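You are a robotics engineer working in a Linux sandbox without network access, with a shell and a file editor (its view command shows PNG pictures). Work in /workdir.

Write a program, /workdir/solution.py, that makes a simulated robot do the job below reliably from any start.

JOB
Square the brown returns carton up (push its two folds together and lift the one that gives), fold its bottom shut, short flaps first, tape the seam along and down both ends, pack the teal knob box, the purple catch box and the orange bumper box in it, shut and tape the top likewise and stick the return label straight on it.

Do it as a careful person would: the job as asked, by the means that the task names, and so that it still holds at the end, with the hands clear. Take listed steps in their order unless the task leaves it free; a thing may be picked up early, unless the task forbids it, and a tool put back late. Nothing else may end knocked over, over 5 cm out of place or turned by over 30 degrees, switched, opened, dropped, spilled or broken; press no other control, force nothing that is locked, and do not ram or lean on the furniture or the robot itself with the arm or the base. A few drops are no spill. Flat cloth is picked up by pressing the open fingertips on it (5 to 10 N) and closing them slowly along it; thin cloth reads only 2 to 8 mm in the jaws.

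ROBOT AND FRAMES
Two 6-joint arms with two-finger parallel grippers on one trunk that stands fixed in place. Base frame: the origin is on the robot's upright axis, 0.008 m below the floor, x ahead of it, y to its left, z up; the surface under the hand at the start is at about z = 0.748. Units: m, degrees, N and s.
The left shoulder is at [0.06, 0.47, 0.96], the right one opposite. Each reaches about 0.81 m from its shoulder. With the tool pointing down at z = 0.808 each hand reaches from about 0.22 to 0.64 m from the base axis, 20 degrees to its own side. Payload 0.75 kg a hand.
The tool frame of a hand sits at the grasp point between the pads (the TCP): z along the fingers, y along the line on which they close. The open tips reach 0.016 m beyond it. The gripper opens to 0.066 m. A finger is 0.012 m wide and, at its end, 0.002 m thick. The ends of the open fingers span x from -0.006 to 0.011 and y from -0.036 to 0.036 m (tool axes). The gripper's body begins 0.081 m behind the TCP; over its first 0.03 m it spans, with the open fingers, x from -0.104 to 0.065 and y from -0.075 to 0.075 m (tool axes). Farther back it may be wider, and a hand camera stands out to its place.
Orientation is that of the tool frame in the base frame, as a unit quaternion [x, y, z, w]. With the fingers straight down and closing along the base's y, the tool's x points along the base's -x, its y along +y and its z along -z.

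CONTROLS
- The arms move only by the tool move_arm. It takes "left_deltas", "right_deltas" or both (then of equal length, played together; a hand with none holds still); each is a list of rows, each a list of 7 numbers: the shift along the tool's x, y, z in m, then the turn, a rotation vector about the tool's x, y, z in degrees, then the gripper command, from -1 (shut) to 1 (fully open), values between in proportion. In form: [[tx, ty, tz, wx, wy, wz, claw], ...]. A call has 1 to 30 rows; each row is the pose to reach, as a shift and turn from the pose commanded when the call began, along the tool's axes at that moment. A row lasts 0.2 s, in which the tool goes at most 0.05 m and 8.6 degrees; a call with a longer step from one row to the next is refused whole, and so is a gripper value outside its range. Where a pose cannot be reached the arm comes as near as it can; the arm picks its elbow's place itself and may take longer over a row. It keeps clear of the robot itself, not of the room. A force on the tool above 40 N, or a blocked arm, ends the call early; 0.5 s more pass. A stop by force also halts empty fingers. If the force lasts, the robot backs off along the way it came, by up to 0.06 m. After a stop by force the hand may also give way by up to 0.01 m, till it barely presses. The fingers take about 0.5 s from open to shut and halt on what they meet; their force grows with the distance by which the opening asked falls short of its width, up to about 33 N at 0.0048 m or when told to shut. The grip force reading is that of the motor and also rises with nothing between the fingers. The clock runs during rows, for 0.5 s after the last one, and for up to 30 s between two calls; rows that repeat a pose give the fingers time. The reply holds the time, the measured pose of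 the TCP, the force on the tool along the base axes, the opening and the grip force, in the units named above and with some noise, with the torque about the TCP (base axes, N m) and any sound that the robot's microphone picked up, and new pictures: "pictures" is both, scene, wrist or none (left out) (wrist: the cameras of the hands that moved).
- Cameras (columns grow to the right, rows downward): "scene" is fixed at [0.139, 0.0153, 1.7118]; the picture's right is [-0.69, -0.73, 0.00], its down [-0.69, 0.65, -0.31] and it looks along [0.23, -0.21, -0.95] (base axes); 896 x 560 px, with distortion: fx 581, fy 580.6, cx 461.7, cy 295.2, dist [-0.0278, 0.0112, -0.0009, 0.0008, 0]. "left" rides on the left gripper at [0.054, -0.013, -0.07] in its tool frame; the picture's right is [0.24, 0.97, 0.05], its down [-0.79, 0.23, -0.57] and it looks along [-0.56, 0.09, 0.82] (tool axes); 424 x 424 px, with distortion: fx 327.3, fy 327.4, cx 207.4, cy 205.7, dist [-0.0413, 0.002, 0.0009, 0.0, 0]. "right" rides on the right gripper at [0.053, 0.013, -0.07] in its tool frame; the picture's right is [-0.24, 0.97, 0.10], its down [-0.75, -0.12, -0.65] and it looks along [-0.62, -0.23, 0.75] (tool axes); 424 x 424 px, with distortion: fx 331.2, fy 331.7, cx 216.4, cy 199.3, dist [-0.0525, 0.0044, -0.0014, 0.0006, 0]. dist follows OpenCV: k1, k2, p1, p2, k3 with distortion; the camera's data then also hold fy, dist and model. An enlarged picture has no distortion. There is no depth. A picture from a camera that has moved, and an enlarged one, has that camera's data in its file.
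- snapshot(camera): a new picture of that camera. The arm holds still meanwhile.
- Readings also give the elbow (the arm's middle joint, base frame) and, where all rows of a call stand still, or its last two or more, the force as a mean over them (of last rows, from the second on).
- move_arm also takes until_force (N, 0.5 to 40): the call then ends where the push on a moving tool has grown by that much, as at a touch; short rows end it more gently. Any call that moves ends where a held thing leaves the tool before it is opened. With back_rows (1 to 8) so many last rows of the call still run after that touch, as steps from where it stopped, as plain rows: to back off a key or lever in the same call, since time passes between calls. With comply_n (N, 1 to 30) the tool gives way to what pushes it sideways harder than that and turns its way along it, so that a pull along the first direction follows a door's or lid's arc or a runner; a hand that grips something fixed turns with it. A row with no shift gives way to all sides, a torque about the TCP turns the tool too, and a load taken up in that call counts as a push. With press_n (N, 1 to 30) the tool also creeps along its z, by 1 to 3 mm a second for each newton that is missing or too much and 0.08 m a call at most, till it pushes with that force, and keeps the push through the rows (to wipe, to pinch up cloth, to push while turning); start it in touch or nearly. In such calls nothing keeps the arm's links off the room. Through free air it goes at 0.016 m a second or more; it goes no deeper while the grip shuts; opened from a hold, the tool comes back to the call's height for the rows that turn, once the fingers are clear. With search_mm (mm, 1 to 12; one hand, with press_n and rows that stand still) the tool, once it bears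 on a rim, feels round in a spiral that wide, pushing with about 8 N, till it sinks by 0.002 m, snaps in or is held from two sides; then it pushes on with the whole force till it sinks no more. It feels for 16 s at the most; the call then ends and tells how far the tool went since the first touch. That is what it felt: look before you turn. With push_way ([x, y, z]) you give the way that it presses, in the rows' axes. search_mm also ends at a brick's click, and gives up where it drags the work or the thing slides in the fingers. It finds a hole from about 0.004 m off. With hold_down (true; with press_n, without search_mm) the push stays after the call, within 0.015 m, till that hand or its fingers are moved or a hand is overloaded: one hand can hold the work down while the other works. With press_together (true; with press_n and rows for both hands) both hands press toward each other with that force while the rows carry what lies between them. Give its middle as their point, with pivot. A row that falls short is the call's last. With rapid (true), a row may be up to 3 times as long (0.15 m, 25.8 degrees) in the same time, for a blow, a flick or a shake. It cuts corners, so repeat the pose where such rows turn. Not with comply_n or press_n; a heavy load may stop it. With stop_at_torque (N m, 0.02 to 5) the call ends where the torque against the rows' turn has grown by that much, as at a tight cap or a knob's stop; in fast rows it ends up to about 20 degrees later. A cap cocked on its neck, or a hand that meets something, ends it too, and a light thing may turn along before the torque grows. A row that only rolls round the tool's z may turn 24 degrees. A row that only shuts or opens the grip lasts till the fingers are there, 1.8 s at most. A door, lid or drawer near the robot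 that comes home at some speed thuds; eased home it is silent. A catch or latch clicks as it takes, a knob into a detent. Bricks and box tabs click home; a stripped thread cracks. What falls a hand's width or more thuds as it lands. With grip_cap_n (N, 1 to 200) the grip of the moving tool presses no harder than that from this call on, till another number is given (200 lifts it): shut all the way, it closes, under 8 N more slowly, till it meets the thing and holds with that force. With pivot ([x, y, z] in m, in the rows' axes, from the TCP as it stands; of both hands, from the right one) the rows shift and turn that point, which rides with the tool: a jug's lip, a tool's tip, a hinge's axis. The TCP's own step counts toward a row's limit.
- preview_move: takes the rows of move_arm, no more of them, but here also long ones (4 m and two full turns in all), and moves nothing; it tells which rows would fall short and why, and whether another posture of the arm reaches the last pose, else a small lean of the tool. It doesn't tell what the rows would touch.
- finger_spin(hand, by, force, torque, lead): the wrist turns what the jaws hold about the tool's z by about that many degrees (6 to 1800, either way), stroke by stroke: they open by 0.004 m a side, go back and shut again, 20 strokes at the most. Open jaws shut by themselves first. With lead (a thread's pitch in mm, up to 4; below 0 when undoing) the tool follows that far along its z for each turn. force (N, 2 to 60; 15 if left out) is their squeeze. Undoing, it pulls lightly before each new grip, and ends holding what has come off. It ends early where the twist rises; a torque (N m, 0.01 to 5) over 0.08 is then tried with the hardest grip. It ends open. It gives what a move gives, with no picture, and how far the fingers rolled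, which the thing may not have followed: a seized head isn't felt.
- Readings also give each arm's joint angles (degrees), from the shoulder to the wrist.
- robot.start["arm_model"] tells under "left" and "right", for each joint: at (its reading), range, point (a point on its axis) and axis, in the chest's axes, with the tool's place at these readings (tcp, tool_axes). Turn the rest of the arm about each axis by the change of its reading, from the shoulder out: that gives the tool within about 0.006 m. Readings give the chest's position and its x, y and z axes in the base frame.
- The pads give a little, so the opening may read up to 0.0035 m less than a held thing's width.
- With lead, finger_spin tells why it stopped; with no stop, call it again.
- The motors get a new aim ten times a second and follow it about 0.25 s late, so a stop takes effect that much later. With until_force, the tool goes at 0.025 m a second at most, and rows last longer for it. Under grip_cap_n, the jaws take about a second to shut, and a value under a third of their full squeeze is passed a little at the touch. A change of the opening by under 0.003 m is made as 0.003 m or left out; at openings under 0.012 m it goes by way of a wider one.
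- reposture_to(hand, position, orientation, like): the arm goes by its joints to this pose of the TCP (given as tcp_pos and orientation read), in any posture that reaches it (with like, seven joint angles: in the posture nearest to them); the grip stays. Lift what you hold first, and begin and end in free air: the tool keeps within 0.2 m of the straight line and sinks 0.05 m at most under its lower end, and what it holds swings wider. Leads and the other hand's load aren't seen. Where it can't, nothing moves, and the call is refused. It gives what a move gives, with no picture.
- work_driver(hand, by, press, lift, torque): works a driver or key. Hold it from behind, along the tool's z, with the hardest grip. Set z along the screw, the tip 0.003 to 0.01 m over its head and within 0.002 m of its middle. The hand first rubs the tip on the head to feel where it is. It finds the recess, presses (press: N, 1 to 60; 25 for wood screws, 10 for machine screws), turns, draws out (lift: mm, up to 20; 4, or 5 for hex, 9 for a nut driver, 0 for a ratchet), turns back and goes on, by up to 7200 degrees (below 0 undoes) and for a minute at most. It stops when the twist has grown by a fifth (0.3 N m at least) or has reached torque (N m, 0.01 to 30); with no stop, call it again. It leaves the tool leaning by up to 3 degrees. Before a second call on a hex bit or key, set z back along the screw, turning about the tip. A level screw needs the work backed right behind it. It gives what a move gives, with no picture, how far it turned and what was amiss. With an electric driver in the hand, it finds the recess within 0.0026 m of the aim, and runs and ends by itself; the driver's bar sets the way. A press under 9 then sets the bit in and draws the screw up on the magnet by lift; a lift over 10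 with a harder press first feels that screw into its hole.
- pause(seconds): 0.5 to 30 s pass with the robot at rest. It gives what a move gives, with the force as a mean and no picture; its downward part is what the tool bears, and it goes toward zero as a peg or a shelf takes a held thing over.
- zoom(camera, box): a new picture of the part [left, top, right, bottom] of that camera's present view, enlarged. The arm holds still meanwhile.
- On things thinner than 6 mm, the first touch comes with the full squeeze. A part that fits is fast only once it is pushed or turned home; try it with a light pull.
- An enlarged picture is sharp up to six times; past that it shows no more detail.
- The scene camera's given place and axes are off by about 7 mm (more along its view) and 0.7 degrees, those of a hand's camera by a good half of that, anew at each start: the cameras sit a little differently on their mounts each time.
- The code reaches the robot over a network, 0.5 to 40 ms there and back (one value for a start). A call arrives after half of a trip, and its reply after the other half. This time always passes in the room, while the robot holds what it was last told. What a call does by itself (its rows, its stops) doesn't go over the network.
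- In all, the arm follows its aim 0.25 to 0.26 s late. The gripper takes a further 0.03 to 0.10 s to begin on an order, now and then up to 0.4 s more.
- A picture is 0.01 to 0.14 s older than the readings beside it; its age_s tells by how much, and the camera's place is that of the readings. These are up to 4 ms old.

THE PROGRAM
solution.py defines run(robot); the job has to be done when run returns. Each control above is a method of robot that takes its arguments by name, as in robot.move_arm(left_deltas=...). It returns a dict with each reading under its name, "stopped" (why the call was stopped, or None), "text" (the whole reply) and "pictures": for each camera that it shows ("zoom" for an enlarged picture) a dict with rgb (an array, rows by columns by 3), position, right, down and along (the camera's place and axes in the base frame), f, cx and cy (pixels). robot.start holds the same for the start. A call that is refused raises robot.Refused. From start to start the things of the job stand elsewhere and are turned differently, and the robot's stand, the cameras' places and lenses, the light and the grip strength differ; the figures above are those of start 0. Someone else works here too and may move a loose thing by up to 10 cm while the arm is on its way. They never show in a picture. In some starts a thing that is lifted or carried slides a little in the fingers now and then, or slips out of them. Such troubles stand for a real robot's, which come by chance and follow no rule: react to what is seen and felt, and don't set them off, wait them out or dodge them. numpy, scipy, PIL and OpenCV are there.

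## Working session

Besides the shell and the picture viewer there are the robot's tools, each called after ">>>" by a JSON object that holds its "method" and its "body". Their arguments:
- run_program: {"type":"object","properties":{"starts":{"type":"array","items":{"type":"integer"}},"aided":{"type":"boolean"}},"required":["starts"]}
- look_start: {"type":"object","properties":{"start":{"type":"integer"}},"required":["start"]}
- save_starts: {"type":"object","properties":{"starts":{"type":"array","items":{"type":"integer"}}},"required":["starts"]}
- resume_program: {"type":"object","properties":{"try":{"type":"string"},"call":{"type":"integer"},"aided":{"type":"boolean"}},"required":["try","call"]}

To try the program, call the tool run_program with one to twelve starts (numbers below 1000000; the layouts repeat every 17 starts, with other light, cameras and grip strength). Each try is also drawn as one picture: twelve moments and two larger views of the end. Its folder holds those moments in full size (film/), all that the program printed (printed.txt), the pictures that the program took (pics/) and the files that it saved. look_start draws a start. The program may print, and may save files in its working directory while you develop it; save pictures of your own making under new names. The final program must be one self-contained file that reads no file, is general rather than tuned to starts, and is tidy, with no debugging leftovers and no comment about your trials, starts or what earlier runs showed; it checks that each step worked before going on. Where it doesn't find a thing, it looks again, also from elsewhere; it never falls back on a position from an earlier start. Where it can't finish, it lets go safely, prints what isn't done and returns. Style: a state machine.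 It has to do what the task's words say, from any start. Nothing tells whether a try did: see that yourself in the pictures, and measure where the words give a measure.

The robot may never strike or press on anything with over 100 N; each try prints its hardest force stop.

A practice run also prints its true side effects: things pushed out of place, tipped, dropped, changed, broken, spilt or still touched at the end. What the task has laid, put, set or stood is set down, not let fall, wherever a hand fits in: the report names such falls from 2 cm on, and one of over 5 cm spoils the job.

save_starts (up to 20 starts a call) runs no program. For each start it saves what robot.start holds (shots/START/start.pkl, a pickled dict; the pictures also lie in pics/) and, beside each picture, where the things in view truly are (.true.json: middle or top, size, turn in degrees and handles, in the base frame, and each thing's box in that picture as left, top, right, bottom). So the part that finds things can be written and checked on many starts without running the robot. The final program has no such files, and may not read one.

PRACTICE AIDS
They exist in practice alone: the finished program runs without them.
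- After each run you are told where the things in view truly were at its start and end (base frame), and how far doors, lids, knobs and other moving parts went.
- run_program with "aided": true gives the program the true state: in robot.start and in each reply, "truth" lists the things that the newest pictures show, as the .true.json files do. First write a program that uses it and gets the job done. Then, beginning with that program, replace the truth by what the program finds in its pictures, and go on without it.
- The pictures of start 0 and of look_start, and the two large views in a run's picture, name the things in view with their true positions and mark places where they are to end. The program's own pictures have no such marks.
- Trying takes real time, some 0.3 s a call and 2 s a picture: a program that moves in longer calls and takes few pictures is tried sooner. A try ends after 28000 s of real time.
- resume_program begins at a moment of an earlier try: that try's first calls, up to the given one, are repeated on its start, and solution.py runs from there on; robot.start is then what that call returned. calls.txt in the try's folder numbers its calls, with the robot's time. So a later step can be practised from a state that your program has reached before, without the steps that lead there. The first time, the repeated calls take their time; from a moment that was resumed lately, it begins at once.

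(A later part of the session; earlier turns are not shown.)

```bash
cd /workdir && sed -n 330,560p src/p7*.py
```

```text
def sliding_path(hand, style, carton, goal, walls):
    """The way of a hand that bears on its wall while the carton is slid over the table."""
    return in_and_out([on_wall(walls[hand], *carton.toward(goal, share, carton.centre[2]), SLIDE_FORCE, *style)
                       for share in (0, 0.5, 1)])


def turning_path(hand, style, carton):
    """The way of a hand that bears on an end wall while the carton is lifted, turned over and set down.

    The shut right fingers are a pivot. The open left ones drive the roll; they hold only when about square to the wall.
    """
    foot = carton.params[[0, 1, 3]]
    stations = [(carton.centre[2] - foot[2], 0, 0, force) for force in (3, 7, CLAMP_FORCE)]
    stations += [(0.175, share, 0, CLAMP_FORCE) for share in np.linspace(0, 1, 9)]
    stations += [(HALF_HEIGHT + up, 1, dip, CLAMP_FORCE) for up, dip in ((0.047, 0), (0.004, 20))]
    path = []
    for height, share, dip, force in stations:
        if hand == RIGHT:
            path.append(on_wall(FAR_END, foot + height * Z, carton.yaw, force, *style))
        else:
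            axes = aim(carton.yaw, dip, 180 * share - 90)
            point = foot + height * Z - (END_FACE + 0.002) * carton.along
            point += CLAMP_OPENING / 2 * (Z + aim(carton.yaw, dip)[:, 0])
            path.append(Waypoint(point - axes @ PAD_MIDDLE, axes, claw_for(CLAMP_OPENING), force * carton.along))
    return in_and_out(path)


def best_pair(mover, way, styles, *details, ignore=()):
    """Paths of a kind for both hands on opposite sides of the carton, and how easy they are."""
    paths, eases = {}, {}
    for hand in HANDS:
        paths[hand], eases[hand] = easiest((way(hand, style, *details) for style in styles[hand]),
                                           lambda path: mover.ease(hand, path, (FLAT, CARTON, *ignore)))
    return paths, min(eases.values())


def best_slide(mover, carton, goal, ignore=()):
    """Paths for both hands on the end walls or, failing that, on the long ones; and how easy they are."""
    return easiest((best_pair(mover, sliding_path, WALL_STYLES, carton, goal, dict(zip(HANDS, walls)), ignore=ignore)
                    for walls in ((NEAR_END, FAR_END), (LEFT_SIDE, RIGHT_SIDE))), lambda pair: pair[1] + 0.3)[0]


def next_stage(mover, carton, goal, ignore=()):
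    """The goal if one slide takes the carton there, else a place on the way; and how easy the slides are."""
    return easiest((carton.part_way(goal, share) for share in (1, 0.7, 0.4, 0.2)),
                   lambda stage: 3 * best_slide(mover, carton, stage, ignore)[1],
                   lambda stage: 3 * best_slide(mover, stage, goal, ignore)[1])


def sliding_room(carton, goal):
    """The space on the table that the carton sweeps when it is slid."""
    return [carton.part_way(goal, share).footprint() for share in (0.5, 1)]


def turning_room(carton):
    """The space on the table that the carton and the hands take up when it is turned over."""
    return [carton.footprint(), Slab(carton.top(-0.065), carton.axes, vec(END_FACE + 0.11, 0.035, 0.2))]


def turning_spot(bench, carton):
    """The carton at the nearest place to which both hands can slide it and where they can turn it over."""
    return nearest_stand(bench, carton.params[:3], BOTTOM_UP, lambda _: (-55, -67, -80),
                         lambda spot: sliding_room(carton, spot) + turning_room(spot),
                         lambda spot: best_pair(bench.mover, turning_path, TURNING_STYLES, spot, ignore=BOXES)[1],
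                         lambda spot: next_stage(bench.mover, carton, spot, BOXES)[1] / 2.5)


def carry_between(bench, paths, checks):
    """Takes the carton between the hands to its last rival, making sure of the hold after some numbers of waypoints."""
    mover = bench.mover

    def go(speed, start, end=None):
        mover.go(speed, **{hand: path[start:end] for hand, path in paths.items()})

    go(0.08, 1, 2)
    go(0.04, 2, 4)
    for hand in HANDS:
        mover.arms[hand].cargo = Cargo(CARTON, mover.opening(hand), 0, NO_BALLS)
    for start, end in zip((4, *checks), checks):
        if mover.closing_in() <= 0.02:
            go(0.07, start, end)
            TRACE(mover, bench, True)
    for hand in HANDS:
        mover.arms[hand].cargo = EMPTY
    require(mover.closing_in() <= 0.02, "the carton has slipped out of the hands")
    bench.note(CARTON, bench.rivals[-1])
    go(0.06, -3)
    bench.look(CARTON, step_back=True)
    bench.rivals = []


def slide(bench, goal):
    """Takes the carton between both hands and slides it to a place, or as far toward it as they reach."""
    stage, _ = next_stage(bench.mover, bench.things[CARTON], goal)
    paths = bench.approach(CARTON, lambda: best_slide(bench.mover, bench.things[CARTON], stage)[0])
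    bench.rivals = [stage]
    carry_between(bench, paths, (5, 6))


def turn_over(bench):
    """Takes the carton between both hands and sets it down the other way up."""
    paths = bench.approach(CARTON,
                           lambda: best_pair(bench.mover, turning_path, TURNING_STYLES, bench.things[CARTON])[0])
    place = bench.things[CARTON].params[:4]
    bench.rivals = [Carton(LYING, np.r_[place, [90] * 5], taped=True), Carton(UPRIGHT, np.r_[place, 90, 0, 0, 0, 0])]
    carry_between(bench, paths, (6, 7, 11, 15, 17))


# ---------------------------------------------------------------- folding its flaps

UNFOLDED, HALF_FOLDED, FOLDED = 10, 38, 83  # least angles at which a flap rests once it is bent, folded and creased
LEVEL = 88  # a short flap that rests higher may jam the first long one
SPREADING_STYLES = {LEFT: [(azimuth, pitch) for pitch in (45, 35, 30) for azimuth in (0, -12)],
                    RIGHT: [(90, 62), (0, 90)]}
CREASED = {FAR_END: FOLDED, NEAR_END: 68}  # what is enough, as the near flap can be held down


def fold_path(carton, side, tilt, roll):
    """The shut fingertips press on a flap's edge, draw it inward along its arc and let it rise again.

    Fingers that must be tilted outward to reach the edge are set upright on the way.
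    """
    hinge, axes = carton.hinge(side)
    out, start = axes[:, 0], min(carton.flaps[side], 60)

    def on_edge(angle):
        hand = aim(azimuth_of(out), 90 - np.interp(angle, (0, 50), (tilt, min(tilt, 0))), roll)
        tip = hinge + axes @ turn(1, -angle) @ vec(BOARD / 2, 0, FLAP) + np.interp(angle, (35, 80), (0, 0.003)) * out
        force = -np.interp(angle, (20, 60), (11, 4.2)) * Z - np.interp(angle - start, (0, 10, 35), (0, 2.5, 0)) * out
        return Waypoint(tip - hand @ PAD_MIDDLE, hand, SHUT, force)

    path = [on_edge(angle) for angle in np.linspace(start, 98 if side in SHORT_FLAPS else 95, 10)]
    return [moved(path[0], 0.025 * Z), moved(path[0], 0.005 * Z), *path,
            *(moved(on_edge(angle), up * Z) for angle, up in ((70, 0), (50, 0.002), (45, 0.035)))]


def crease_path(carton, side, lean):
    """The open fingers go down astride an end wall, along its flap's arc, and pinch the flap against it."""
    hinge, axes = carton.hinge(side)
    out = axes[:, 0]
    hand = frame(0.27 * out + lean * carton.across - Z, -carton.along)
    middle = hinge - 0.014 * out + 0.025 * carton.across
    return [Waypoint(middle + height * Z + outward * out, hand, claw) for height, outward, claw in
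            ((0.1, 0.016, OPEN), (0.046, 0.016, OPEN), (0.026, 0.005, OPEN), (0.005, 0.001, OPEN), (-0.02, 0, OPEN),
             (-0.03, 0, 0.4), (-0.038, 0.003, 0.1))]


def holding_path(carton):
    """The left fingertips hold the near flap down, beside the way of the first long one."""
    down = Waypoint(carton.top(-0.078, 0.03, -0.009), aim(carton.yaw - 6, 35), SHUT, -2 * Z)
    return [moved(down, 0.06 * Z - 0.05 * carton.along), moved(down, 0.025 * Z), down]


def spreading_path(hand, style, carton):
    """The shut fingertips go down inside the long flap on their own side and bend it outward."""
    side = LEFT_SIDE if hand == LEFT else RIGHT_SIDE
    hinge, axes = carton.hinge(side)
    fingers = turn(2, carton.yaw) @ aim(*style)
    foot = hinge - 0.05 * carton.along - fingers @ PAD_MIDDLE
    inside, bent = (Waypoint(foot + axes @ turn(1, -angle) @ vec(-gap, 0, FLAP - 0.014), fingers, SHUT,
                             force * axes[:, 0])
                    for angle, gap, force in ((carton.flaps[side], 0.019, 0), (-17, 0.006, 3.5)))
    return [moved(inside, 0.05 * Z), inside, bent]


def best_fold(mover, carton, side):
    paths = (fold_path(carton, side, tilt, roll) for tilt in (0, -6, 6, -12, 10, 14, 18, 22) for roll in (180, 0))
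    return easiest(paths, lambda path: mover.ease(RIGHT, path[::2], (FLAT, CARTON)) + 0.15)


def fold_flap(bench, side):
    mover = bench.mover
    helpers = [LEFT] * bool(side == LONG_FLAPS[0] and bench.things[CARTON].flaps[NEAR_END] < LEVEL)
    holds = bench.approach(CARTON, lambda: {RIGHT: best_fold(mover, bench.things[CARTON], side)[0],
                                            **dict.fromkeys(helpers, holding_path(bench.things[CARTON]))})
    path = holds.pop(RIGHT)
    if helpers:
        mover.go(0.05, left=holds[LEFT])
    mover.go(0.05, 2, right=path[:2])
    LOG("  hover", mover.error(RIGHT), path[0].axes[2, 2])
    path = mover.corrected(RIGHT, path)
    mover.go(0.05, 2, right=path[1:3])
    TRACE(mover, bench, True, bench.things[CARTON].top())
    require(mover.error(RIGHT)[2] > -0.007 or bench.things[CARTON].flaps[side] > 5,
            "the fingers have missed a flap's edge")
    mover.go(0.05, 2, right=path[3:6])
    TRACE(mover, bench, True, bench.things[CARTON].top())
    if side in SHORT_FLAPS and mover.error(RIGHT) @ bench.things[CARTON].hinge(side)[1][:, 0] > 0.014:
        mover.go(0.05, right=path[4::-1])
        raise Setback("a short flap is caught")
    mover.go(0.05, 2, right=path[6:12])
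    TRACE(mover, bench, True, bench.things[CARTON].top())
    mover.go(0.05, 2, right=path[12:])
    bench.note(CARTON, bench.things[CARTON].with_flaps([side], 48))
    if helpers:
        mover.go(0.08, left=holds[LEFT][::-1])
    require(bench.look(CARTON, step_back=True, flaps=[side]).flaps[side] >= HALF_FOLDED, "a flap has sprung back")


def spread_flaps(bench):
    """Bends the long flaps out of the short ones' way; both at once, so that the carton stays where it is."""
    paths = bench.approach(CARTON,
                           lambda: best_pair(bench.mover, spreading_path, SPREADING_STYLES, bench.things[CARTON])[0])
    bench.mover.go(0.05, 8, **paths)
    TRACE(bench.mover, bench, True, bench.things[CARTON].top())
    bench.mover.go(0.05, **{hand: path[::-1] for hand, path in paths.items()})
    bench.look(CARTON, step_back=True, flaps=LONG_FLAPS)


def crease_flap(bench, side):
    """Creases a folded short flap; returns the angle at which it then rests."""
    mover = bench.mover
    path = bench.approach(CARTON, lambda: {RIGHT: easiest(
        (crease_path(bench.things[CARTON], side, lean) for lean in (0.2, 0.35)),
        lambda path: mover.ease(RIGHT, path, [CARTON]))[0]})[RIGHT]
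    mover.go(0.05, 0, right=path)
    with contextlib.suppress(Setback):  # the robot takes the flap's giving way for a lost hold
        mover.grip(RIGHT, -0.35, 4)
    mover.wait(1.5)
    TRACE(mover, bench, True, path[0].place)
    mover.grip(RIGHT, path[-2].claw, 1)
    mover.go(0.05, right=path[-2::-1])
    bench.note(CARTON, bench.things[CARTON].with_flaps([side], 92))
    return bench.look(CARTON, step_back=True, flaps=[side]).flaps[side]
```

```bash
cd /workdir && cat dry2.py; cat sim.py | head -80; cat B; cat FAILS; cat F; ls runs | tail -30
```

```text
# dry2.py LIST: kinematic dry run with setbacks handled; on odd layouts a box is moved by someone
exec(open('/workdir/sim.py').read())
import traceback, multiprocessing as mp
def SPOT(*a): pass
def sighted_grip(b,g): return g
def LOG(*a):
    if a[0]=='shift': OUT.append(f's{a[1][0]}{a[3]:.1f}{a[4][0][0]}')
    elif a[0]=='draw': OUT.append(f'DRAW{a[1][0]}{a[3]:.1f}{a[4][0][0]}')
_go=Mover.go
def go(m,speed=0.12,hold=1,**P):
    for h,p in P.items():
        ig=(FLAT,TABLE,CARTON,'unknown')+{'TAKE_GUN':(GUN,),'RETURN_GUN':(GUN,),'TAKE_LABEL':(LABEL,),'PACK':BOXES,'MAKE_ROOM':BOXES,'SET_IN_PLACE':BOXES,'TURN_OVER':BOXES,'RECOVER':BOXES}.get(state.name,())
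        e=m.ease(h,p,ig)
        if e<W.get(h,(-0.15,))[0]: W[h]=(e,why(m,h,p,ig))
    _go(m,speed,hold,**P)
Mover.go=go
_pick=pick_box
def pick_box(bench,hand,box,ch):
    global N
    N-=1
    if N==0:
        for _ in range(200):
            p=box.params+np.r_[R.uniform(0.04,0.1)*heading(R.uniform(0,360))[:2],R.uniform(-25,25),0,0]; P=box.model(p).points
            if P[:,0].min()>bench.edge and min(distance_to(s,P).min() for s in bench.others(box.name)+bench.mover.obstacles['unknown'])>0.008 and all(distance_to(s,p[[0,1,3]])>0.02 for s in bench.others(box.name)) and (CARTON not in bench.things or distance_to(bench.things[CARTON].footprint(),P).min()>0):
                box.params=p; bench.note(box.name); raise Setback('moved')
    _pick(bench,hand,box,ch)
def one(k):
    global OUT,W,state,N,R
    OUT=[]; W={}; R=np.random.default_rng(k); N=R.integers(1,5) if k%2 and k>99 else -1
    b=bench(k); job=Job.__new__(Job); job.__init__(Fake()); job.mover,job.bench=b.mover,b; r=b.mover.robot; job.gun_home=job.gun_left_at=b.things[GUN].params; state=State.MAKE_ROOM; t0=time.time(); IM=[plot(b,title=f'{k}')]; n=0
    while state!=State.DONE and n<3:
        try:
            job.visits[job.step(state)]+=1; assert job.visits[job.step(state)]<25
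            new=getattr(job,state.name.lower())()
        except Exception as e:
            n+=str(e)!='moved'; OUT.append('moved' if str(e)=='moved' else f'[{state.name} '+'<'.join(f.name for f in traceback.extract_tb(e.__traceback__)[-2:1:-1])+f' {e}]')
            with contextlib.redirect_stdout(None): new=job.set_back(state,e)
        r.warn+=[w[1] for w in W.values()]; W.clear()
        if r.warn: OUT.append(f'{state.name}{r.warn[:3]}'); r.warn=[]
        if state.name in('MAKE_ROOM','SET_IN_PLACE','PACK') and (plot(b)[30:]!=IM[-1][30:]).mean()>0.01: IM.append(plot(b,title=f'{k} {state.name} {job.to_do[0]}'))
        state=new
    IM=IM[:1]+IM[1:][-4:]+[plot(b,title=f'{k} end')]; IM+=[IM[0]*0+255]*(-len(IM)%3); cv2.imwrite(f'v/lay{k}.png',np.vstack([np.hstack([i[:,60:560] for i in IM[j:j+3]]) for j in range(0,len(IM),3)]))
    O=[o for o,p in zip(OUT,['']+OUT) if o!=p]
    return f"{k} {'FAIL' if job.to_do else 'ok'} cpu{time.time()-t0:.0f} "+' '.join(O)
with mp.Pool(2) as P:
    for r in P.imap(one,eval(sys.argv[1])): print(r,flush=True)
# offline kinematic stand-in: sim.bench(k) gives a Bench for layout k whose looks change nothing
exec(open('/workdir/off.py').read())
def DUMP(*a,**k): pass
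def TRACE(*a,**k): pass
def SAVE(*a): pass
class Fake:
    Refused=type('Refused',(Exception,),{})
    def __init__(s):
        s.q={h:vec(-20*MIRROR[h][0],-35,125,0,80,0) for h in HANDS}; s.pose={h:forward(h,s.q[h]) for h in HANDS}; s.pose={h:(p-0.016*R[:,2],R) for h,(p,R) in s.pose.items()}; s.w={h:0.066 for h in HANDS}; s.t=0; s.warn=[]; s.mover=None; s.q3=180
        s.start=dict(s.read(),pictures=pickle.load(open('/workdir/shots/0/start.pkl','rb'))['pictures'])
    def read(s):
        r={'text':'','stopped':None,'heard':'rip, rip, rip, rip, rip'}
        for h,(p,R) in s.pose.items(): r.update({h+'_tcp_pos':p,h+'_orientation':Rotation.from_matrix(R).as_quat(),h+'_gripper_width':s.w[h],h+'_grasp_force':21,h+'_joint angles':np.insert(s.q[h]*MIRROR[h],2,0)})
        return r
    def reposture_to(s,**k): return s.read()
    def pause(s,seconds): s.t+=seconds; return s.read()
    def move_arm(s,**k):
        for h in HANDS:
            p0,R0=s.pose[h]
            for row in k.get(h+'_deltas',[]):
                n=len(k[h+'_deltas']); p,R=p0+R0@row[:3],R0@to_matrix(row[3:6]); pp,RR=s.pose[h]
                if np.linalg.norm(p-pp)>0.05 or angle_between(R,RR)>8.6: s.warn.append(f'ROW {h} {np.linalg.norm(p-pp):.3f} {angle_between(R,RR):.1f}')
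                s.pose[h]=p,R; s.w[h]=0.033*(row[6]+1); q=s.q[h]=nearest(inverse(h,p+0.016*R[:,2],R),s.q[h]); s.warn+=['LIMIT']*int(abs(q[3:]).max()>175.3 and 'LIMIT' not in s.warn); s.q3=min(s.q3,q[2])
        s.t+=0.5+0.2*n; g=s.mover.clearance(LEFT,s.mover.arms[LEFT].q,ignore=s.mover.obstacles)
        if g<0.005: s.warn.append(f'ARMS {g:.3f}')
        return s.read()
EDGE={0:.2,1:.28,2:.22,3:.19,4:.196,5:.252,6:.184,7:.308,9:.19,10:.328,12:.256,15:.224}
def bench(k):
    L=pickle.load(open(f'/workdir/cache/lay{k}.pkl','rb')); r=Fake(); m=r.mover=Mover(r)
    for h in HANDS: m.anchor(h)
    b=Bench(m); g=globals(); g['table_height']=lambda P:L[FLAT][3]; g['table_edge']=lambda *a:L.get('edge') or EDGE[k]
    def find(t,*a):
        if t.params is None: t.params=L[t.name]
        return True
    Mover.holding=lambda *a:True; Thing.find=find; Carton.sighted=lambda c,*a,**k:(c,1); Mover.error=lambda *a:NOUGHT
    Eyes.wrist=Eyes.scene=Eyes.calibrate=lambda *a:None
    b.survey(0); return b
LAYS=[k for k in range(17) if os.path.exists(f'/workdir/cache/lay{k}.pkl')]
def why(m,h,path,ignore=()):
    q=m.arms[h].postures(path); C,r=m.arms[h].balls(q,max(w.claw for w in path))
    G={n:min(((distance_to(s,C)-r).min(),np.unravel_index((distance_to(s,C)-r).argmin(),C.shape[:2])) for s in S) for n,S in m.obstacles.items() if n not in ignore}; n=min(G,key=G.get)
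    M=np.minimum(q-JOINT_LOW,JOINT_HIGH-q); i,j=np.unravel_index(M.argmin(),M.shape)
    return f"{h[0]}: q3 {q[:,2].min():.0f} q{j+1}={q[i,j]:.0f}@{i} {n[:5]} {G[n][0]*1000:.0f}@{G[n][1][0]}b{G[n][1][1]}"+(' WIND' if abs(np.diff(q,axis=0)).max(initial=0)>120 else '')
Mover.closing_in=lambda m:0
def plot(b,extra=(),title=''):
    im=np.full((330,600,3),255,np.uint8); px=lambda p:np.c_[(0.45-np.array(p)[...,1])*500,(0.8-np.array(p)[...,0])*500].astype(np.int32)
    def poly(s,c):
        P=s.centre+np.array(list(itertools.product((-1,1),repeat=3)))*s.half@s.axes.T; cv2.polylines(im,[cv2.convexHull(px(P))],True,c,1,cv2.LINE_AA)
    for n,S in b.mover.obstacles.items():
        for s in S: poly(s,{TEAL:(160,160,0),PURPLE:(200,0,160),ORANGE:(0,130,255),'unknown':(200,200,200),GUN:(0,0,200)}.get(n,(0,0,0)))
    for s in extra: poly(s,(0,180,0))
    cv2.polylines(im,[px(b.own_area[:,0])],True,(255,120,120),1); cv2.polylines(im,[px([(b.edge,-1),(b.edge,1)])],False,(0,80,120),1); cv2.putText(im,title,(5,20),0,0.6,(0,0,0)); return im
def state(path):
    import io
    class U(pickle.Unpickler):
        def persistent_load(s,k):
            if k[0]=='robot': return None
            if k[0]=='g': return globals()[k[1]]
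            if k[0]=='img': return np.zeros(k[1],np.uint8)
            t=things_of_the_job()[k[1]]; t.params=k[2]; return t
    return U(open(path,'rb')).load()[2]
def looks_bare(*a): return False
def sighted_label(b,up):
    x,y,z=label_hold(b.things[CARTON],up*LABEL_HOVER).place; return vec(x,y,b.things[CARTON].yaw,z,0,0)
def sight_gun(b): pass
_op=Mover.opening; Mover.opening=lambda m,h: 0.0233 if m.arms[h].cargo.name==GUN else _op(m,h)
Mover.push=lambda *a:20
#!/bin/bash
cd /workdir; (python3 _e.py && echo > _e.py && ./build.sh "$@" && echo built) || echo "broken (" > solution.py
#!/bin/bash
for d in /workdir/runs/$1*; do echo "${d##*start} $(grep -h 'FAIL\|TODO' $d/log.txt | sed 's/Setback//; s/the move was stopped: stopped in//' | cut -c1-120 | tr '\n' ';')"; done
#!/bin/bash
# F start from to : terse log lines
W=${W:-230} ./G $1 $2 $3 | sed 's/ t90//; s/^\[\([0-9]*\) [0-9]*\]/\1/; s/  !! {.heard.://; s/\.0\b//g' | grep -v "!! {'stopped"; echo
097_start514
097_start516
097_start519
098_start520
098_start521
098_start522
098_start523
098_start524
098_start525
098_start526
098_start527
098_start530
098_start531
098_start533
098_start536
099_start0
099_start13
099_start7
100_start523
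100_start600
100_start601
100_start602
100_start603
100_start604
100_start605
100_start606
100_start607
100_start608
100_start609
100_start610
```

```bash
cd /workdir && ./FAILS 100; grep -h -A6 "SQUARE" runs/100_start60[0-5]/log.txt | cut -c1-170 | head -80
```

```text
523 [65 130] FAIL pop_open<open_up ('the carton has not opened');[130 270] FAIL pick_box<shift_box<set_aside<clear_boxes<set_in_place ("the orange bumper box has come to lie out of the ;[142 282] FAIL plan<approach<draw_in<shift_box<set_aside<clear_boxes<set_in_place ('the orange bumper box lies out of re;[153 320] FAIL plan<approach<draw_in<shift_box<set_aside<clear_boxes<set_in_place ('the orange bumper box lies out of re;[164 358] FAIL plan<approach<draw_in<shift_box<set_aside<clear_boxes<set_in_place ('the orange bumper box lies out of re;[175 395] FAIL plan<approach<draw_in<shift_box<set_aside<clear_boxes<set_in_place ('the orange bumper box lies out of re;[186 433] FAIL plan<approach<draw_in<shift_box<set_aside<clear_boxes<set_in_place ('the orange bumper box lies out of re;[197 471] FAIL plan<approach<draw_in<shift_box<set_aside<clear_boxes<set_in_place ('the orange bumper box lies out of re;[208 508] FAIL set_in_place ('the carton does not come to stand where it should');[219 520] FAIL set_in_place ('the carton does not come to stand where it should');[230 533] FAIL set_in_place ('the carton does not come to stand where it should');[238 547] TODO ['taping the bottom shut', 'turning over', 'teal knob box', 'purple catch box', 'orange bumper box', 'tap;
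600 [142 287] FAIL crease_short ('a short flap has sprung back');[160 313] FAIL fold_flap<fold_short ("the fingers have missed a flap's edge");[425 813] FAIL pick_box<pack_box<pack ('the fingers have come down on the teal knob box');[449 860] FAIL go<lift<pick_box<shift_box<pack_box<pack (' row 5 (right hand): the held thing left the tool; the command;[471 905] FAIL go<set_box_down<shift_box<pack_box<pack (' row 7 (right hand): the held thing left the tool; the commande;[808 1537] TODO [];
601 [623 1204] FAIL check_tape ('some tape is missing');[710 1401] TODO [];
602 [316 599] FAIL check_tape ('some tape is missing');[547 1033] FAIL fold_flap<fold_short ('a short flap is caught');[775 1463] TODO [];
603 [303 574] FAIL check_tape ('some tape is missing');[693 1321] FAIL check_tape ('some tape is missing');[781 1519] TODO [];
604 [160 325] FAIL crease_short ('a short flap has sprung back');[352 684] FAIL pick_box<pack_box<pack ('the fingers have come down on the teal knob box');[673 1300] TODO [];
605 [82 179] FAIL square ('the carton is not square');[122 221] FAIL pop_open<open_up ('the carton has not opened');[152 259] FAIL pop_open<open_up ('the carton has not opened');[188 302] FAIL pop_open<open_up ('the carton has not opened');[201 316] FAIL find_carton<recover ('the carton was not found');[212 332] FAIL find_carton<recover ('the carton was not found');[223 348] FAIL find_carton<recover ('the carton was not found');[234 364] FAIL find_carton<recover ('the carton was not found');[245 379] FAIL find_carton<recover ('the carton was not found');[256 395] FAIL find_carton<recover ('the carton was not found');[267 410] FAIL find_carton<recover ('the carton was not found');[275 428] TODO ['squaring up', 'taping the bottom shut', 'turning over', 'teal knob box', 'purple catch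 box', 'orange bu;
606 [657 1301] TODO [];
607 [36 87] FAIL go<lift<pick_box<shift_box<set_aside<clear_boxes<make_room (' row 5 (left hand): the held thing left the to;[615 1122] FAIL tape_seam<tape ('the tape has not taken');[733 1347] TODO [];
608 [67 135] FAIL pop_open<open_up ('the carton has not opened');[124 211] FAIL pop_open<open_up ('the carton has not opened');[505 953] FAIL pick_box<pack_box<pack ('the fingers have come down on the purple catch box');[771 1439] FAIL check_tape ('some tape is missing');[862 1627] TODO [];
609 [488 945] FAIL crease_short ('a short flap has sprung back');[663 1282] TODO [];
610 [347 682] FAIL look<carry_by_flap<set_in_place ('the carton was not found');[358 691] FAIL find_carton<recover ('the carton was not found');[369 705] FAIL find_carton<recover ('the carton was not found');[380 718] FAIL find_carton<recover ('the carton was not found');[391 731] FAIL find_carton<recover ('the carton was not found');[402 744] FAIL find_carton<recover ('the carton was not found');[413 758] FAIL find_carton<recover ('the carton was not found');[424 771] FAIL find_carton<recover ('the carton was not found');[435 784] FAIL find_carton<recover ('the carton was not found');[446 797] FAIL find_carton<recover ('the carton was not found');[454 812] TODO ['teal knob box', 'purple catch box', 'orange bumper box', 'taping the top shut', 'return label'];
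[80 153] ==== STATE SQUARE
[83 159] T [-1,0,0] [-4,3,-2] | LW=79 [0.416, -0.233, 0.737] y-91.0 t0
[84 160] t [-1,0,0] [-4,8,1]
[86 162] T [-1,0,0] [-5,12,1] | LW=105 [0.417, -0.233, 0.737] y-91.0 t0
[87 163] t [-1,0,0] [-5,14,1]
[88 164] t [-1,0,0] [-4,2,-6]
[90 166] T [-1,0,0] [-1,-1,-2] | BT=-3 LW=135 [0.42, -0.236, 0.737] y-92.0 t0
--
[76 159] ==== STATE SQUARE
[79 164] T [-1,1,-1] [-3,-1,-2] | LW=79 [0.363, -0.15, 0.738] y-87.0 t0
[80 166] t [-1,1,-1] [-4,7,0]
[82 167] T [-1,1,-1] [-5,10,0] | LW=107 [0.363, -0.149, 0.738] y-87.0 t0
[83 168] t [-2,1,-1] [-6,9,0]
[84 170] t [-2,1,-1] [-5,3,-4]
[86 171] T [-1,1,-1] [10,-8,5] | BT=-7 LW=135 [0.368, -0.163, 0.738] y-87.0 t0
--
[87 156] ==== STATE SQUARE
[90 163] T [0,1,-1] [-6,5,-1] | LW=81 [0.403, -0.089, 0.738] y-72.0 t0
[91 164] t [0,1,-1] [-9,12,0]
[93 166] T [0,1,-1] [-11,14,-1] | LW=108 [0.403, -0.089, 0.738] y-72.0 t0
[94 167] t [0,1,-1] [-11,12,-2]
[95 168] t [0,1,-1] [-7,4,-7]
[97 170] T [0,1,-1] [-3,1,-3] | LW=135 [0.406, -0.086, 0.738] y-72.0 t0
--
[94 166] ==== STATE SQUARE
[97 172] T [-2,0,-2] [-2,-1,-3] | LW=77 [0.393, -0.029, 0.751] y-80.0 t0
[98 174] t [-2,1,-2] [-3,1,1]
[100 175] T [-2,1,-2] [-5,7,2] | LW=103 [0.393, -0.029, 0.751] y-80.0 t0
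[101 176] t [-2,1,-2] [-6,10,2]
[102 178] t [-2,1,-2] [-4,0,-8]
[104 179] T [-2,1,-2] [-6,2,-7] | LW=135 [0.391, -0.023, 0.751] y-80.0 t0
--
[68 134] ==== STATE SQUARE
[71 140] T [-1,1,-1] [-1,-2,-1] | LW=77 [0.321, -0.103, 0.752] y-79.0 t0
[72 141] t [-1,1,-1] [-3,5,2]
[74 143] T [-1,1,-1] [-4,9,3] | LW=104 [0.321, -0.103, 0.752] y-79.0 t0
[75 144] t [-1,1,-1] [-5,11,3]
[76 145] t [-1,1,-1] [-3,1,-5]
[78 146] T [-1,1,-1] [-1,0,-2] | LW=135 [0.324, -0.103, 0.752] y-81.0 t0
--
[65 136] ==== STATE SQUARE
[68 142] T [0,2,1] [-2,-1,-2] | LW=76 [0.45, -0.145, 0.748] y-105.0 t0
[69 143] t [0,2,1] [-2,5,2]
[71 144] T [0,2,1] [-1,8,3] | LW=103 [0.45, -0.145, 0.748] y-105.0 t0
[72 146] t [0,2,1] [-1,11,3]
[73 147] t [0,2,1] [-4,5,-5]
[75 149] T [0,2,1] [1,3,5] | LW=135 [0.453, -0.154, 0.748] y-105.0 t0
--
[83 179] PRINT Setback in SQUARE: the carton is not square
[83 179] ==== STATE RECOVER
[93 190] carton (0.450 -0.160 -106 0.745 79 0 0 0 0) 0.411 | LW=79 [0.448, -0.158, 0.748] y-105.0 t0
[93 190] find flat carton (0.502 -0.172 -107 0.745 1.000) 0.109 | [0.448, -0.158, 0.748] -105.0
[93 190] ==== STATE OPEN_UP
[93 190]   ease 0.728
[97 198] carton (0.450 -0.160 -105 0.745 80 0 0 0 0) 0.371 | LW=79 [0.448, -0.158, 0.748] y-105.0 t0
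```

```bash
cd /workdir && cat src/p2*.py
```

```text
# ---------------------------------------------------------------- motion

ROW_TIME = 0.2
JOINT_STEP = vec(5, 4.5, 6, 10, 8, 10)  # degrees per row through free air
SAFE_GAP = 0.03
MOST_LAG = 0.045  # a hand that trails its command by much more counts as blocked
NOUGHT = np.zeros(3)
OPEN, SHUT = 1.0, -1.0

# Where a hand's fingertips are to be, how it is turned, its claw, the force that it exerts and,
# where that matters, the sign of its wrist's bend.
Waypoint = namedtuple("Waypoint", "place axes claw force bend", defaults=[NOUGHT, 0])

# What a hand holds: its name, width and weight and, in the hand's axes, its covering balls, its centre
# of mass, the point with which it presses and a direction that must not come to point downward.
Cargo = namedtuple("Cargo", "name width weight balls centre nose upside", defaults=[NOUGHT] * 3)
EMPTY = Cargo(None, 0, 0, NO_BALLS)


def require(condition, trouble):
    if not condition:
        raise Setback(trouble)


def moved(waypoint, by):
    """The waypoint shifted and relieved of its force."""
    return Waypoint(waypoint.place + by, waypoint.axes, waypoint.claw)


def line(start, end, count):
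    """Evenly spaced waypoints after `start` and up to `end`."""
    shares = np.arange(1, count + 1)[:, None] / count
    turns = start.axes @ to_matrix(shares * to_vector(start.axes.T @ end.axes))
    return [Waypoint(start.place + share * (end.place - start.place), axes, end.claw,
                     start.force + share * (end.force - start.force)) for share, axes in zip(shares, turns)]


def rows_needed(start, end, speed):
    return math.ceil(max(np.linalg.norm(end.place - start.place) / (speed * ROW_TIME),
                         np.linalg.norm(end.force - start.force) / 2, angle_between(start.axes, end.axes) / 6, 1))


def rows_apart(q, other_q):
    return np.linalg.norm((q - other_q) / JOINT_STEP, axis=-1)


def joint_line(start, end):
    return np.linspace(start, end, int(2 * rows_apart(start, end)) + 2)


def claw_for(opening):
    return min(opening / 0.033 - 1, OPEN)


class Arm:
    """One arm: its calibration, what it was last told and what it holds."""

    def __init__(self, hand):
        self.hand = hand
        self.offset = np.zeros(6)  # true joint angles less the read ones
        self.mount = np.zeros(6)  # shift and turn of its camera from the stated place
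        self.sense = np.zeros(6)  # the way each joint last moved
        self.claw, self.force = OPEN, NOUGHT
        self.cargo = EMPTY
        self.q = None  # true joint angles that it is meant to have
        self.sent = None  # TCP pose that the robot holds as its command

    @property
    def pose(self):
        return forward(self.hand, self.q)

    @property
    def waypoint(self):
        return Waypoint(*self.pose, self.claw, self.force)

    def nose(self, q):
        place, axes = forward(self.hand, q)
        return place + axes @ self.cargo.nose

    def margin(self, q):
        """Degrees left to the nearest joint limit."""
        read = q - self.offset
        return np.minimum(read - JOINT_LOW, JOINT_HIGH - read).min(-1)

    def follow(self, q, path, straight=0):
        """The joint angles at each of some closely spaced waypoints, going on from q.

        Within so many degrees of `straight`, the wrist bends on through instead of the forearm rolling round.
        """
        joints = []
        for waypoint in path:
            joints.append(nearest(inverse(self.hand, waypoint.place, waypoint.axes), q))
            q = joints[-1] if abs(joints[-1][4]) >= straight else q
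        return joints

    def way_along(self, path):
        """The joint angles at each of some closely spaced waypoints, the first being where the arm is."""
        for straight in (0, 12):
            q = np.array(self.follow(self.q, path, straight))
            if self.margin(q).min() >= min(self.margin(q[0]) - 0.5, 0):
                return q
            LOG("reach", self.hand, q[self.margin(q).argmin()], self.margin(q).argmin(), len(q))
        raise Setback(f"a move is beyond the {self.hand} arm's reach")

    def postures(self, path):
        """The joint angles at each waypoint, with the wrist bent the way that suits the whole path."""
        q = [inverse(self.hand, path[0].place, path[0].axes)]
        for start, end in zip(path, path[1:]):
            q += self.follow(q[-1], [end])
            if abs(q[-1][3] - q[-2][3]) > 30 or q[-1][4] * q[-2][4] < 0:
                q[-1] = self.follow(q[-2], line(start, end, rows_needed(start, end, 0.07)))[-1]
        q = np.array(q)
        other = other_wrist(q[0]) + (q - q[0]) * (1, 1, 1, 1, -1, 1)
        if path[0].bend:
            return q if path[0].bend > 0 else other
        return max(q, other, key=lambda way: min(self.margin(way).min(), 30) - abs(way[0] - self.q).sum() / 60)

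    def ready_for(self, path):
        """Whether the arm is at the start of a path, with its wrist bent the right way."""
        place, axes = self.pose
        return (np.linalg.norm(path[0].place - place) < 0.02 and angle_between(path[0].axes, axes) < 12
                and abs(self.postures(path)[0] - self.q).max() < 90)

    def balls(self, q=None, claw=None):
        return arm_balls(self.hand, self.q if q is None else q,
                         self.claw if claw is None else claw, self.cargo.balls)

    def strained(self):
        """The joint angles to aim at, so that the soft joints bear the cargo and exert the force."""
        place, axes = self.pose
        return (self.q + deflection(self.hand, self.q, place + axes @ self.cargo.centre, self.cargo.weight * Z)
                + deflection(self.hand, self.q, self.nose(self.q), self.force))

    def rows(self, steps):
        """Rows for move_arm that bring the arm truly to each (q, claw, force) in turn."""
        origin, origin_axes = self.sent
        rows = []
        for step in steps:
            before = self.strained()
            self.q, self.claw, self.force = step
            self.sense = np.clip(self.sense + (self.strained() - before) / 0.3, -1, 1)
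            place, axes = forward(self.hand, self.strained() + friction_lead(self.q, self.sense) - self.offset)
            last, last_axes = self.sent
            place, axes = self.sent = (last + limited(place - TIPS_PAST_TCP * axes[:, 2] - last, 0.049),
                                       last_axes @ to_matrix(limited(to_vector(last_axes.T @ axes), 8.5)))
            rows.append(np.r_[(place - origin) @ origin_axes, to_vector(origin_axes.T @ axes), self.claw].tolist())
        return rows


class Mover:
    """Moves both arms, along straight lines or on planned paths round the known obstacles."""

    def __init__(self, robot):
        self.robot = robot
        self.reading = robot.start
        self.arms = {hand: Arm(hand) for hand in HANDS}
        self.obstacles = {"shoulder plate": [SHOULDER_PLATE]}
        self.sounds = []

    def read_pose(self, hand):
        axes = Rotation.from_quat(self.reading[hand + "_orientation"]).as_matrix()
        return vec(*self.reading[hand + "_tcp_pos"]), axes

    def read_joints(self, hand):
        place, axes = self.read_pose(hand)
        return nearest(inverse(hand, place + TIPS_PAST_TCP * axes[:, 2], axes),
                       MIRROR[hand] * np.delete(self.reading[hand + "_joint angles"], 2))

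    def true_joints(self, hand):
        return self.read_joints(hand) + self.arms[hand].offset

    def true_pose(self, hand):
        return forward(hand, self.true_joints(hand))

    def error(self, hand):
        """How far the fingertips, or the nose of what they hold, are from where they are meant to be."""
        arm = self.arms[hand]
        return arm.nose(self.true_joints(hand)) - arm.nose(arm.q)

    def closing_in(self):
        """How much nearer to each other the hands are than their waypoints."""
        return (self.error(LEFT) - self.error(RIGHT)) @ unit(self.arms[RIGHT].pose[0] - self.arms[LEFT].pose[0])

    def push(self, hand):
        """What share of its sideways force a hand truly exerts, told by how far its soft waist has given."""
        arm = self.arms[hand]
        return 1 + (arm.q - self.true_joints(hand))[0] / deflection(hand, arm.q, arm.pose[0], arm.force)[0]

    def corrected(self, hand, path):
        """Waypoints shifted so as to make up for how far a hand now hangs off its own."""
        return [waypoint._replace(place=waypoint.place - 0.8 * self.error(hand)) for waypoint in path]

    def opening(self, hand):
        return self.reading[hand + "_gripper_width"]

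    def squeeze(self, hand):
        return self.reading[hand + "_grasp_force"]

    def empty(self, hands):
        return [hand for hand in hands if self.arms[hand].cargo is EMPTY]

    def holding(self, hand):
        width = self.arms[hand].cargo.width
        return width - min(0.006, 0.7 * width) <= self.opening(hand) < max(width + 0.008, 0.02)

    def check_hold(self, hand):
        require(self.holding(hand), f"the {self.arms[hand].cargo.name} is not in the fingers")

    def adopt(self, hand):
        """Takes the measured pose as the commanded one, as the robot does after a stop."""
        arm = self.arms[hand]
        arm.sent, arm.q = self.read_pose(hand), self.true_joints(hand)
        arm.sense, arm.force = np.zeros(6), NOUGHT

    def anchor(self, hand):
        """Commands the present pose outright, so that later rows have a known origin."""
        for _ in range(4):
            self.adopt(hand)
            try:
                self.reading = self.robot.reposture_to(
                    hand=hand, position=list(self.reading[hand + "_tcp_pos"]),
                    orientation=list(self.reading[hand + "_orientation"]),
                    like=list(self.reading[hand + "_joint angles"]))
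                return
            except self.robot.Refused:  # the hand is too near the robot's body
                away = (0.008 * (X + Z) @ self.read_pose(hand)[1]).tolist()
                self.reading = self.robot.move_arm(**{hand + "_deltas": [[*away, 0, 0, 0, self.arms[hand].claw]] * 2})

    def play(self, steps, hold=1, tries=3, **options):
        """Plays a list of (q, claw, force) for each hand named, one row apiece."""
        length = max(map(len, steps.values())) + hold
        steps = {hand: s + s[-1:] * (length - len(s)) for hand, s in steps.items()}
        for first in range(0, length, 30):
            rows = {hand + "_deltas": self.arms[hand].rows(s[first:first + 30]) for hand, s in steps.items()}
            self.reading = self.robot.move_arm(**rows, **options)
            self.sounds += str(self.reading.get("heard") or "").replace(",", " ").split()
            if self.reading["stopped"]:
                for hand in steps:
                    self.adopt(hand)
                raise Setback(f"the move was stopped: {self.reading['stopped']}")
            if short := re.search(r"out of reach.*?row (\d+)", self.reading["text"]):
                done = min(first + int(short[1]), length - 1)
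                return self.play_on({hand: s[done:] for hand, s in steps.items()}, tries - 1)
        for hand in steps:
            self.arms[hand].q = nearest(self.arms[hand].q, self.true_joints(hand))

    def play_on(self, steps, tries):
        """Takes up the steps that were left when a row fell short."""
        for hand in steps:
            self.anchor(hand)
        if tries and all(rows_apart(self.arms[hand].q, s[0][0]) < 8 or abs(s[0][0][4]) < 15
                         for hand, s in steps.items()):
            self.play({hand: [(q, *s[0][1:]) for q in joint_line(self.arms[hand].q, s[0][0])] + s
                       for hand, s in steps.items()}, 0, tries)
        else:
            require(all(np.linalg.norm(forward(hand, s[-1][0])[0] - self.arms[hand].pose[0]) < 0.012
                        for hand, s in steps.items()), "a move fell short")

    def go(self, speed=0.12, hold=1, **paths):
        """Takes each hand named along straight lines through its waypoints, in step."""
        lines = {hand: [self.arms[hand].waypoint] for hand in paths}
        for ends in zip(*paths.values()):
            count = max(rows_needed(lines[hand][-1], end, speed) for hand, end in zip(paths, ends))
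            for hand, end in zip(paths, ends):
                lines[hand] += line(lines[hand][-1], end, count)
        joints = {hand: self.arms[hand].way_along(lines[hand]) for hand in paths}
        splits = np.ceil(np.max([abs(np.diff(q, axis=0)).max(1) for q in joints.values()], axis=0) / 10 + 1e-6)
        steps = {}
        for hand, q in joints.items():
            steps[hand] = [(part, waypoint.claw, waypoint.force)
                           for start, end, waypoint, split in zip(q, q[1:], lines[hand][1:], splits)
                           for part in np.linspace(start, end, int(split) + 1)[1:]]
        self.play(steps, hold)

    def shift(self, speed=0.12, hold=1, **shifts):
        self.go(speed, hold, **{hand: [moved(self.arms[hand].waypoint, by)] for hand, by in shifts.items()})

    def let_down(self, hands):
        """Lowers hands until what they hold rests on something."""
        for _ in range(30):
            starts = {hand: self.arms[hand].waypoint for hand in hands}
            self.go(0.06, **{hand: [start._replace(place=start.place - 0.01 * Z)] for hand, start in starts.items()})
            if np.mean([self.error(hand)[2] for hand in hands]) > 0.007:
                break
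        for hand in hands:
            self.arms[hand].cargo = EMPTY

    def change_wrist(self, hand, path):
        """Goes to the start of a path through the straight wrist, the cargo's nose taking the shortest way."""
        arm = self.arms[hand]
        route = joint_line(arm.q, arm.postures(path)[0])
        for q, target in zip(route, np.linspace(arm.nose(route[0]), arm.nose(route[-1]), len(route))):
            q[:3] = least_squares(lambda upper: arm.nose(np.r_[upper, q[3:]]) - target, q[:3]).x
        self.play({hand: [(q, arm.claw, NOUGHT) for q in route]})

    def grip(self, hand, claw, hold=3, **options):
        self.play({hand: [(self.arms[hand].q, claw, self.arms[hand].force)]}, hold, **options)

    def wait(self, seconds):
        self.reading = self.robot.pause(seconds=seconds)

    def clearance(self, hand, q, claw=None, ignore=(), other_q=None):
        """Least gap to the obstacles, and to the other arm unless "arm" is to be ignored."""
        centres, radii = self.arms[hand].balls(q, claw)
        gaps = [(distance_to(slab, centres) - radii).min(-1)
                for name, slabs in self.obstacles.items() if name not in ignore for slab in slabs]
        column = Slab(SHOULDER[hand] - 0.06 * Z, np.eye(3), vec(0.06, 0.06, 0.1))
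        gaps.append((distance_to(column, centres) - radii)[..., :-12].min(-1))
        if "arm" not in ignore:
            others, other_radii = self.arms[LEFT if hand == RIGHT else RIGHT].balls(other_q)
            apart = np.linalg.norm(centres[..., None, :] - others[..., None, :, :], axis=-1)
            gaps.append((apart - radii[:, None] - other_radii).min((-1, -2)))
        return np.min(gaps, axis=0)

    def ease(self, hand, path, ignore=()):
        """How easily a hand passes through waypoints: 1 with ample room, below 0 not at all."""
        q = self.arms[hand].postures(path)
        gaps = self.clearance(hand, q, max(waypoint.claw for waypoint in path), ("arm", *ignore))
        return min((self.arms[hand].margin(q).min() - 1) / 8, (q[:, 2].min() - 48) / 12,
                   0.45 + abs(q[:, 4]).min() / 50, gaps.min() / 0.015, 1)

    def plan(self, hand, goal, claw, other_q):
        """Joint angles, row by row, of a free route: random trees grown from both ends, then pulled taut."""
        arm = self.arms[hand]
        ends = np.array([arm.q, goal])
        end_gaps = self.clearance(hand, ends, claw, other_q=other_q) - 0.004
        random = np.random.default_rng(0)

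        def reached(start, end):
            way = joint_line(start, end)
            wanted = np.minimum((end_gaps + 0.004 * rows_apart(way[:, None], ends)).min(1), SAFE_GAP)
            free = self.clearance(hand, way, claw, other_q=other_q) > wanted
            free &= (forward(hand, way)[1] @ arm.cargo.upside)[:, 2] > -0.2
            return end if free.all() else way[max(free.argmin() - 2, 0)]

        def extend(tree, target):
            route = min(tree, key=lambda route: rows_apart(route[-1], target))
            tree.append(route + [reached(route[-1], target)])
            return tree[-1][-1]

        trees, target = ([[arm.q]], [[goal]]), goal
        for attempt in range(1, 500):
            meeting = extend(trees[1 - attempt % 2], target)
            if extend(trees[attempt % 2], meeting) is meeting:
                break
            spread = min(1 + attempt / 8, 7)
            target = arm.q + np.clip(random.uniform(-0.3, 1.3), 0, 1) * (goal - arm.q)
            target += random.normal(size=6) * random.uniform(0, spread) * JOINT_STEP
            target[1] -= random.uniform(0, 8 * spread)
            target = target.clip(JOINT_LOW + 8, JOINT_HIGH - 8)
        else:
            raise Setback(f"there is no free path for the {hand} arm")
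        corners = trees[0][-1] + trees[1][-1][-2::-1]
        route = np.vstack([joint_line(a, b) for a, b in zip(corners, corners[1:])])
        for _ in range(60 * (attempt > 1)):
            first, last = np.sort(random.integers(-4, len(route) + 4, 2)).clip(0, len(route) - 1)
            if (reached(route[first], route[last]) == route[last]).all():
                route = np.vstack([route[:first], joint_line(route[first], route[last]), route[last + 1:]])
        return self.paced(hand, route)

    @staticmethod
    def paced(hand, q):
        """Spreads rows over a path in joint space, easing in and out."""
        places, axes = forward(hand, q)
        effort = np.max([np.linalg.norm(np.diff(places, axis=0), axis=1) / 0.036,
                         [angle_between(a, b) / 6.5 for a, b in zip(axes, axes[1:])],
                         abs(np.diff(q, axis=0) / JOINT_STEP).max(1)], axis=0)
        done = np.r_[0, np.cumsum(effort + 1e-9)]
        pace = np.r_[0.4, np.ones(math.ceil(done[-1]) - 1), 0.5, 0.2]
        marks = np.cumsum(pace) / pace.sum() * done[-1]
        return np.column_stack([np.interp(marks, done, joint) for joint in q.T])

    def travel(self, hold=1, **paths):
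        """Takes each hand named to the start of its path on a free route; both at once where that is safe."""
        routes = {}
        for hand, path in paths.items():
            arm = self.arms[hand]
            goal = arm.postures(path)[0]
            if arm.margin(goal) < 0:
                LOG("reach", hand, goal)
                raise Setback(f"a place is beyond the {hand} arm's reach")
            other_q = next(iter(routes.values()))[-1] if routes else None
            routes[hand] = self.plan(hand, goal, max(path[0].claw, arm.claw), other_q)
        steps = {hand: [(q, paths[hand][0].claw, NOUGHT) for q in route] for hand, route in routes.items()}
        if len(routes) == 2:
            rows = np.arange(max(map(len, routes.values())))
            left, right = (routes[hand].take(rows, axis=0, mode="clip") for hand in HANDS)
            gaps = self.clearance(LEFT, left, ignore=self.obstacles, other_q=right)
            if gaps.min() < min(SAFE_GAP, gaps[0], gaps[-1]):
                first = next(iter(paths))
                self.play({first: steps.pop(first)}, 0)
        if steps:
            self.play(steps, hold)
```

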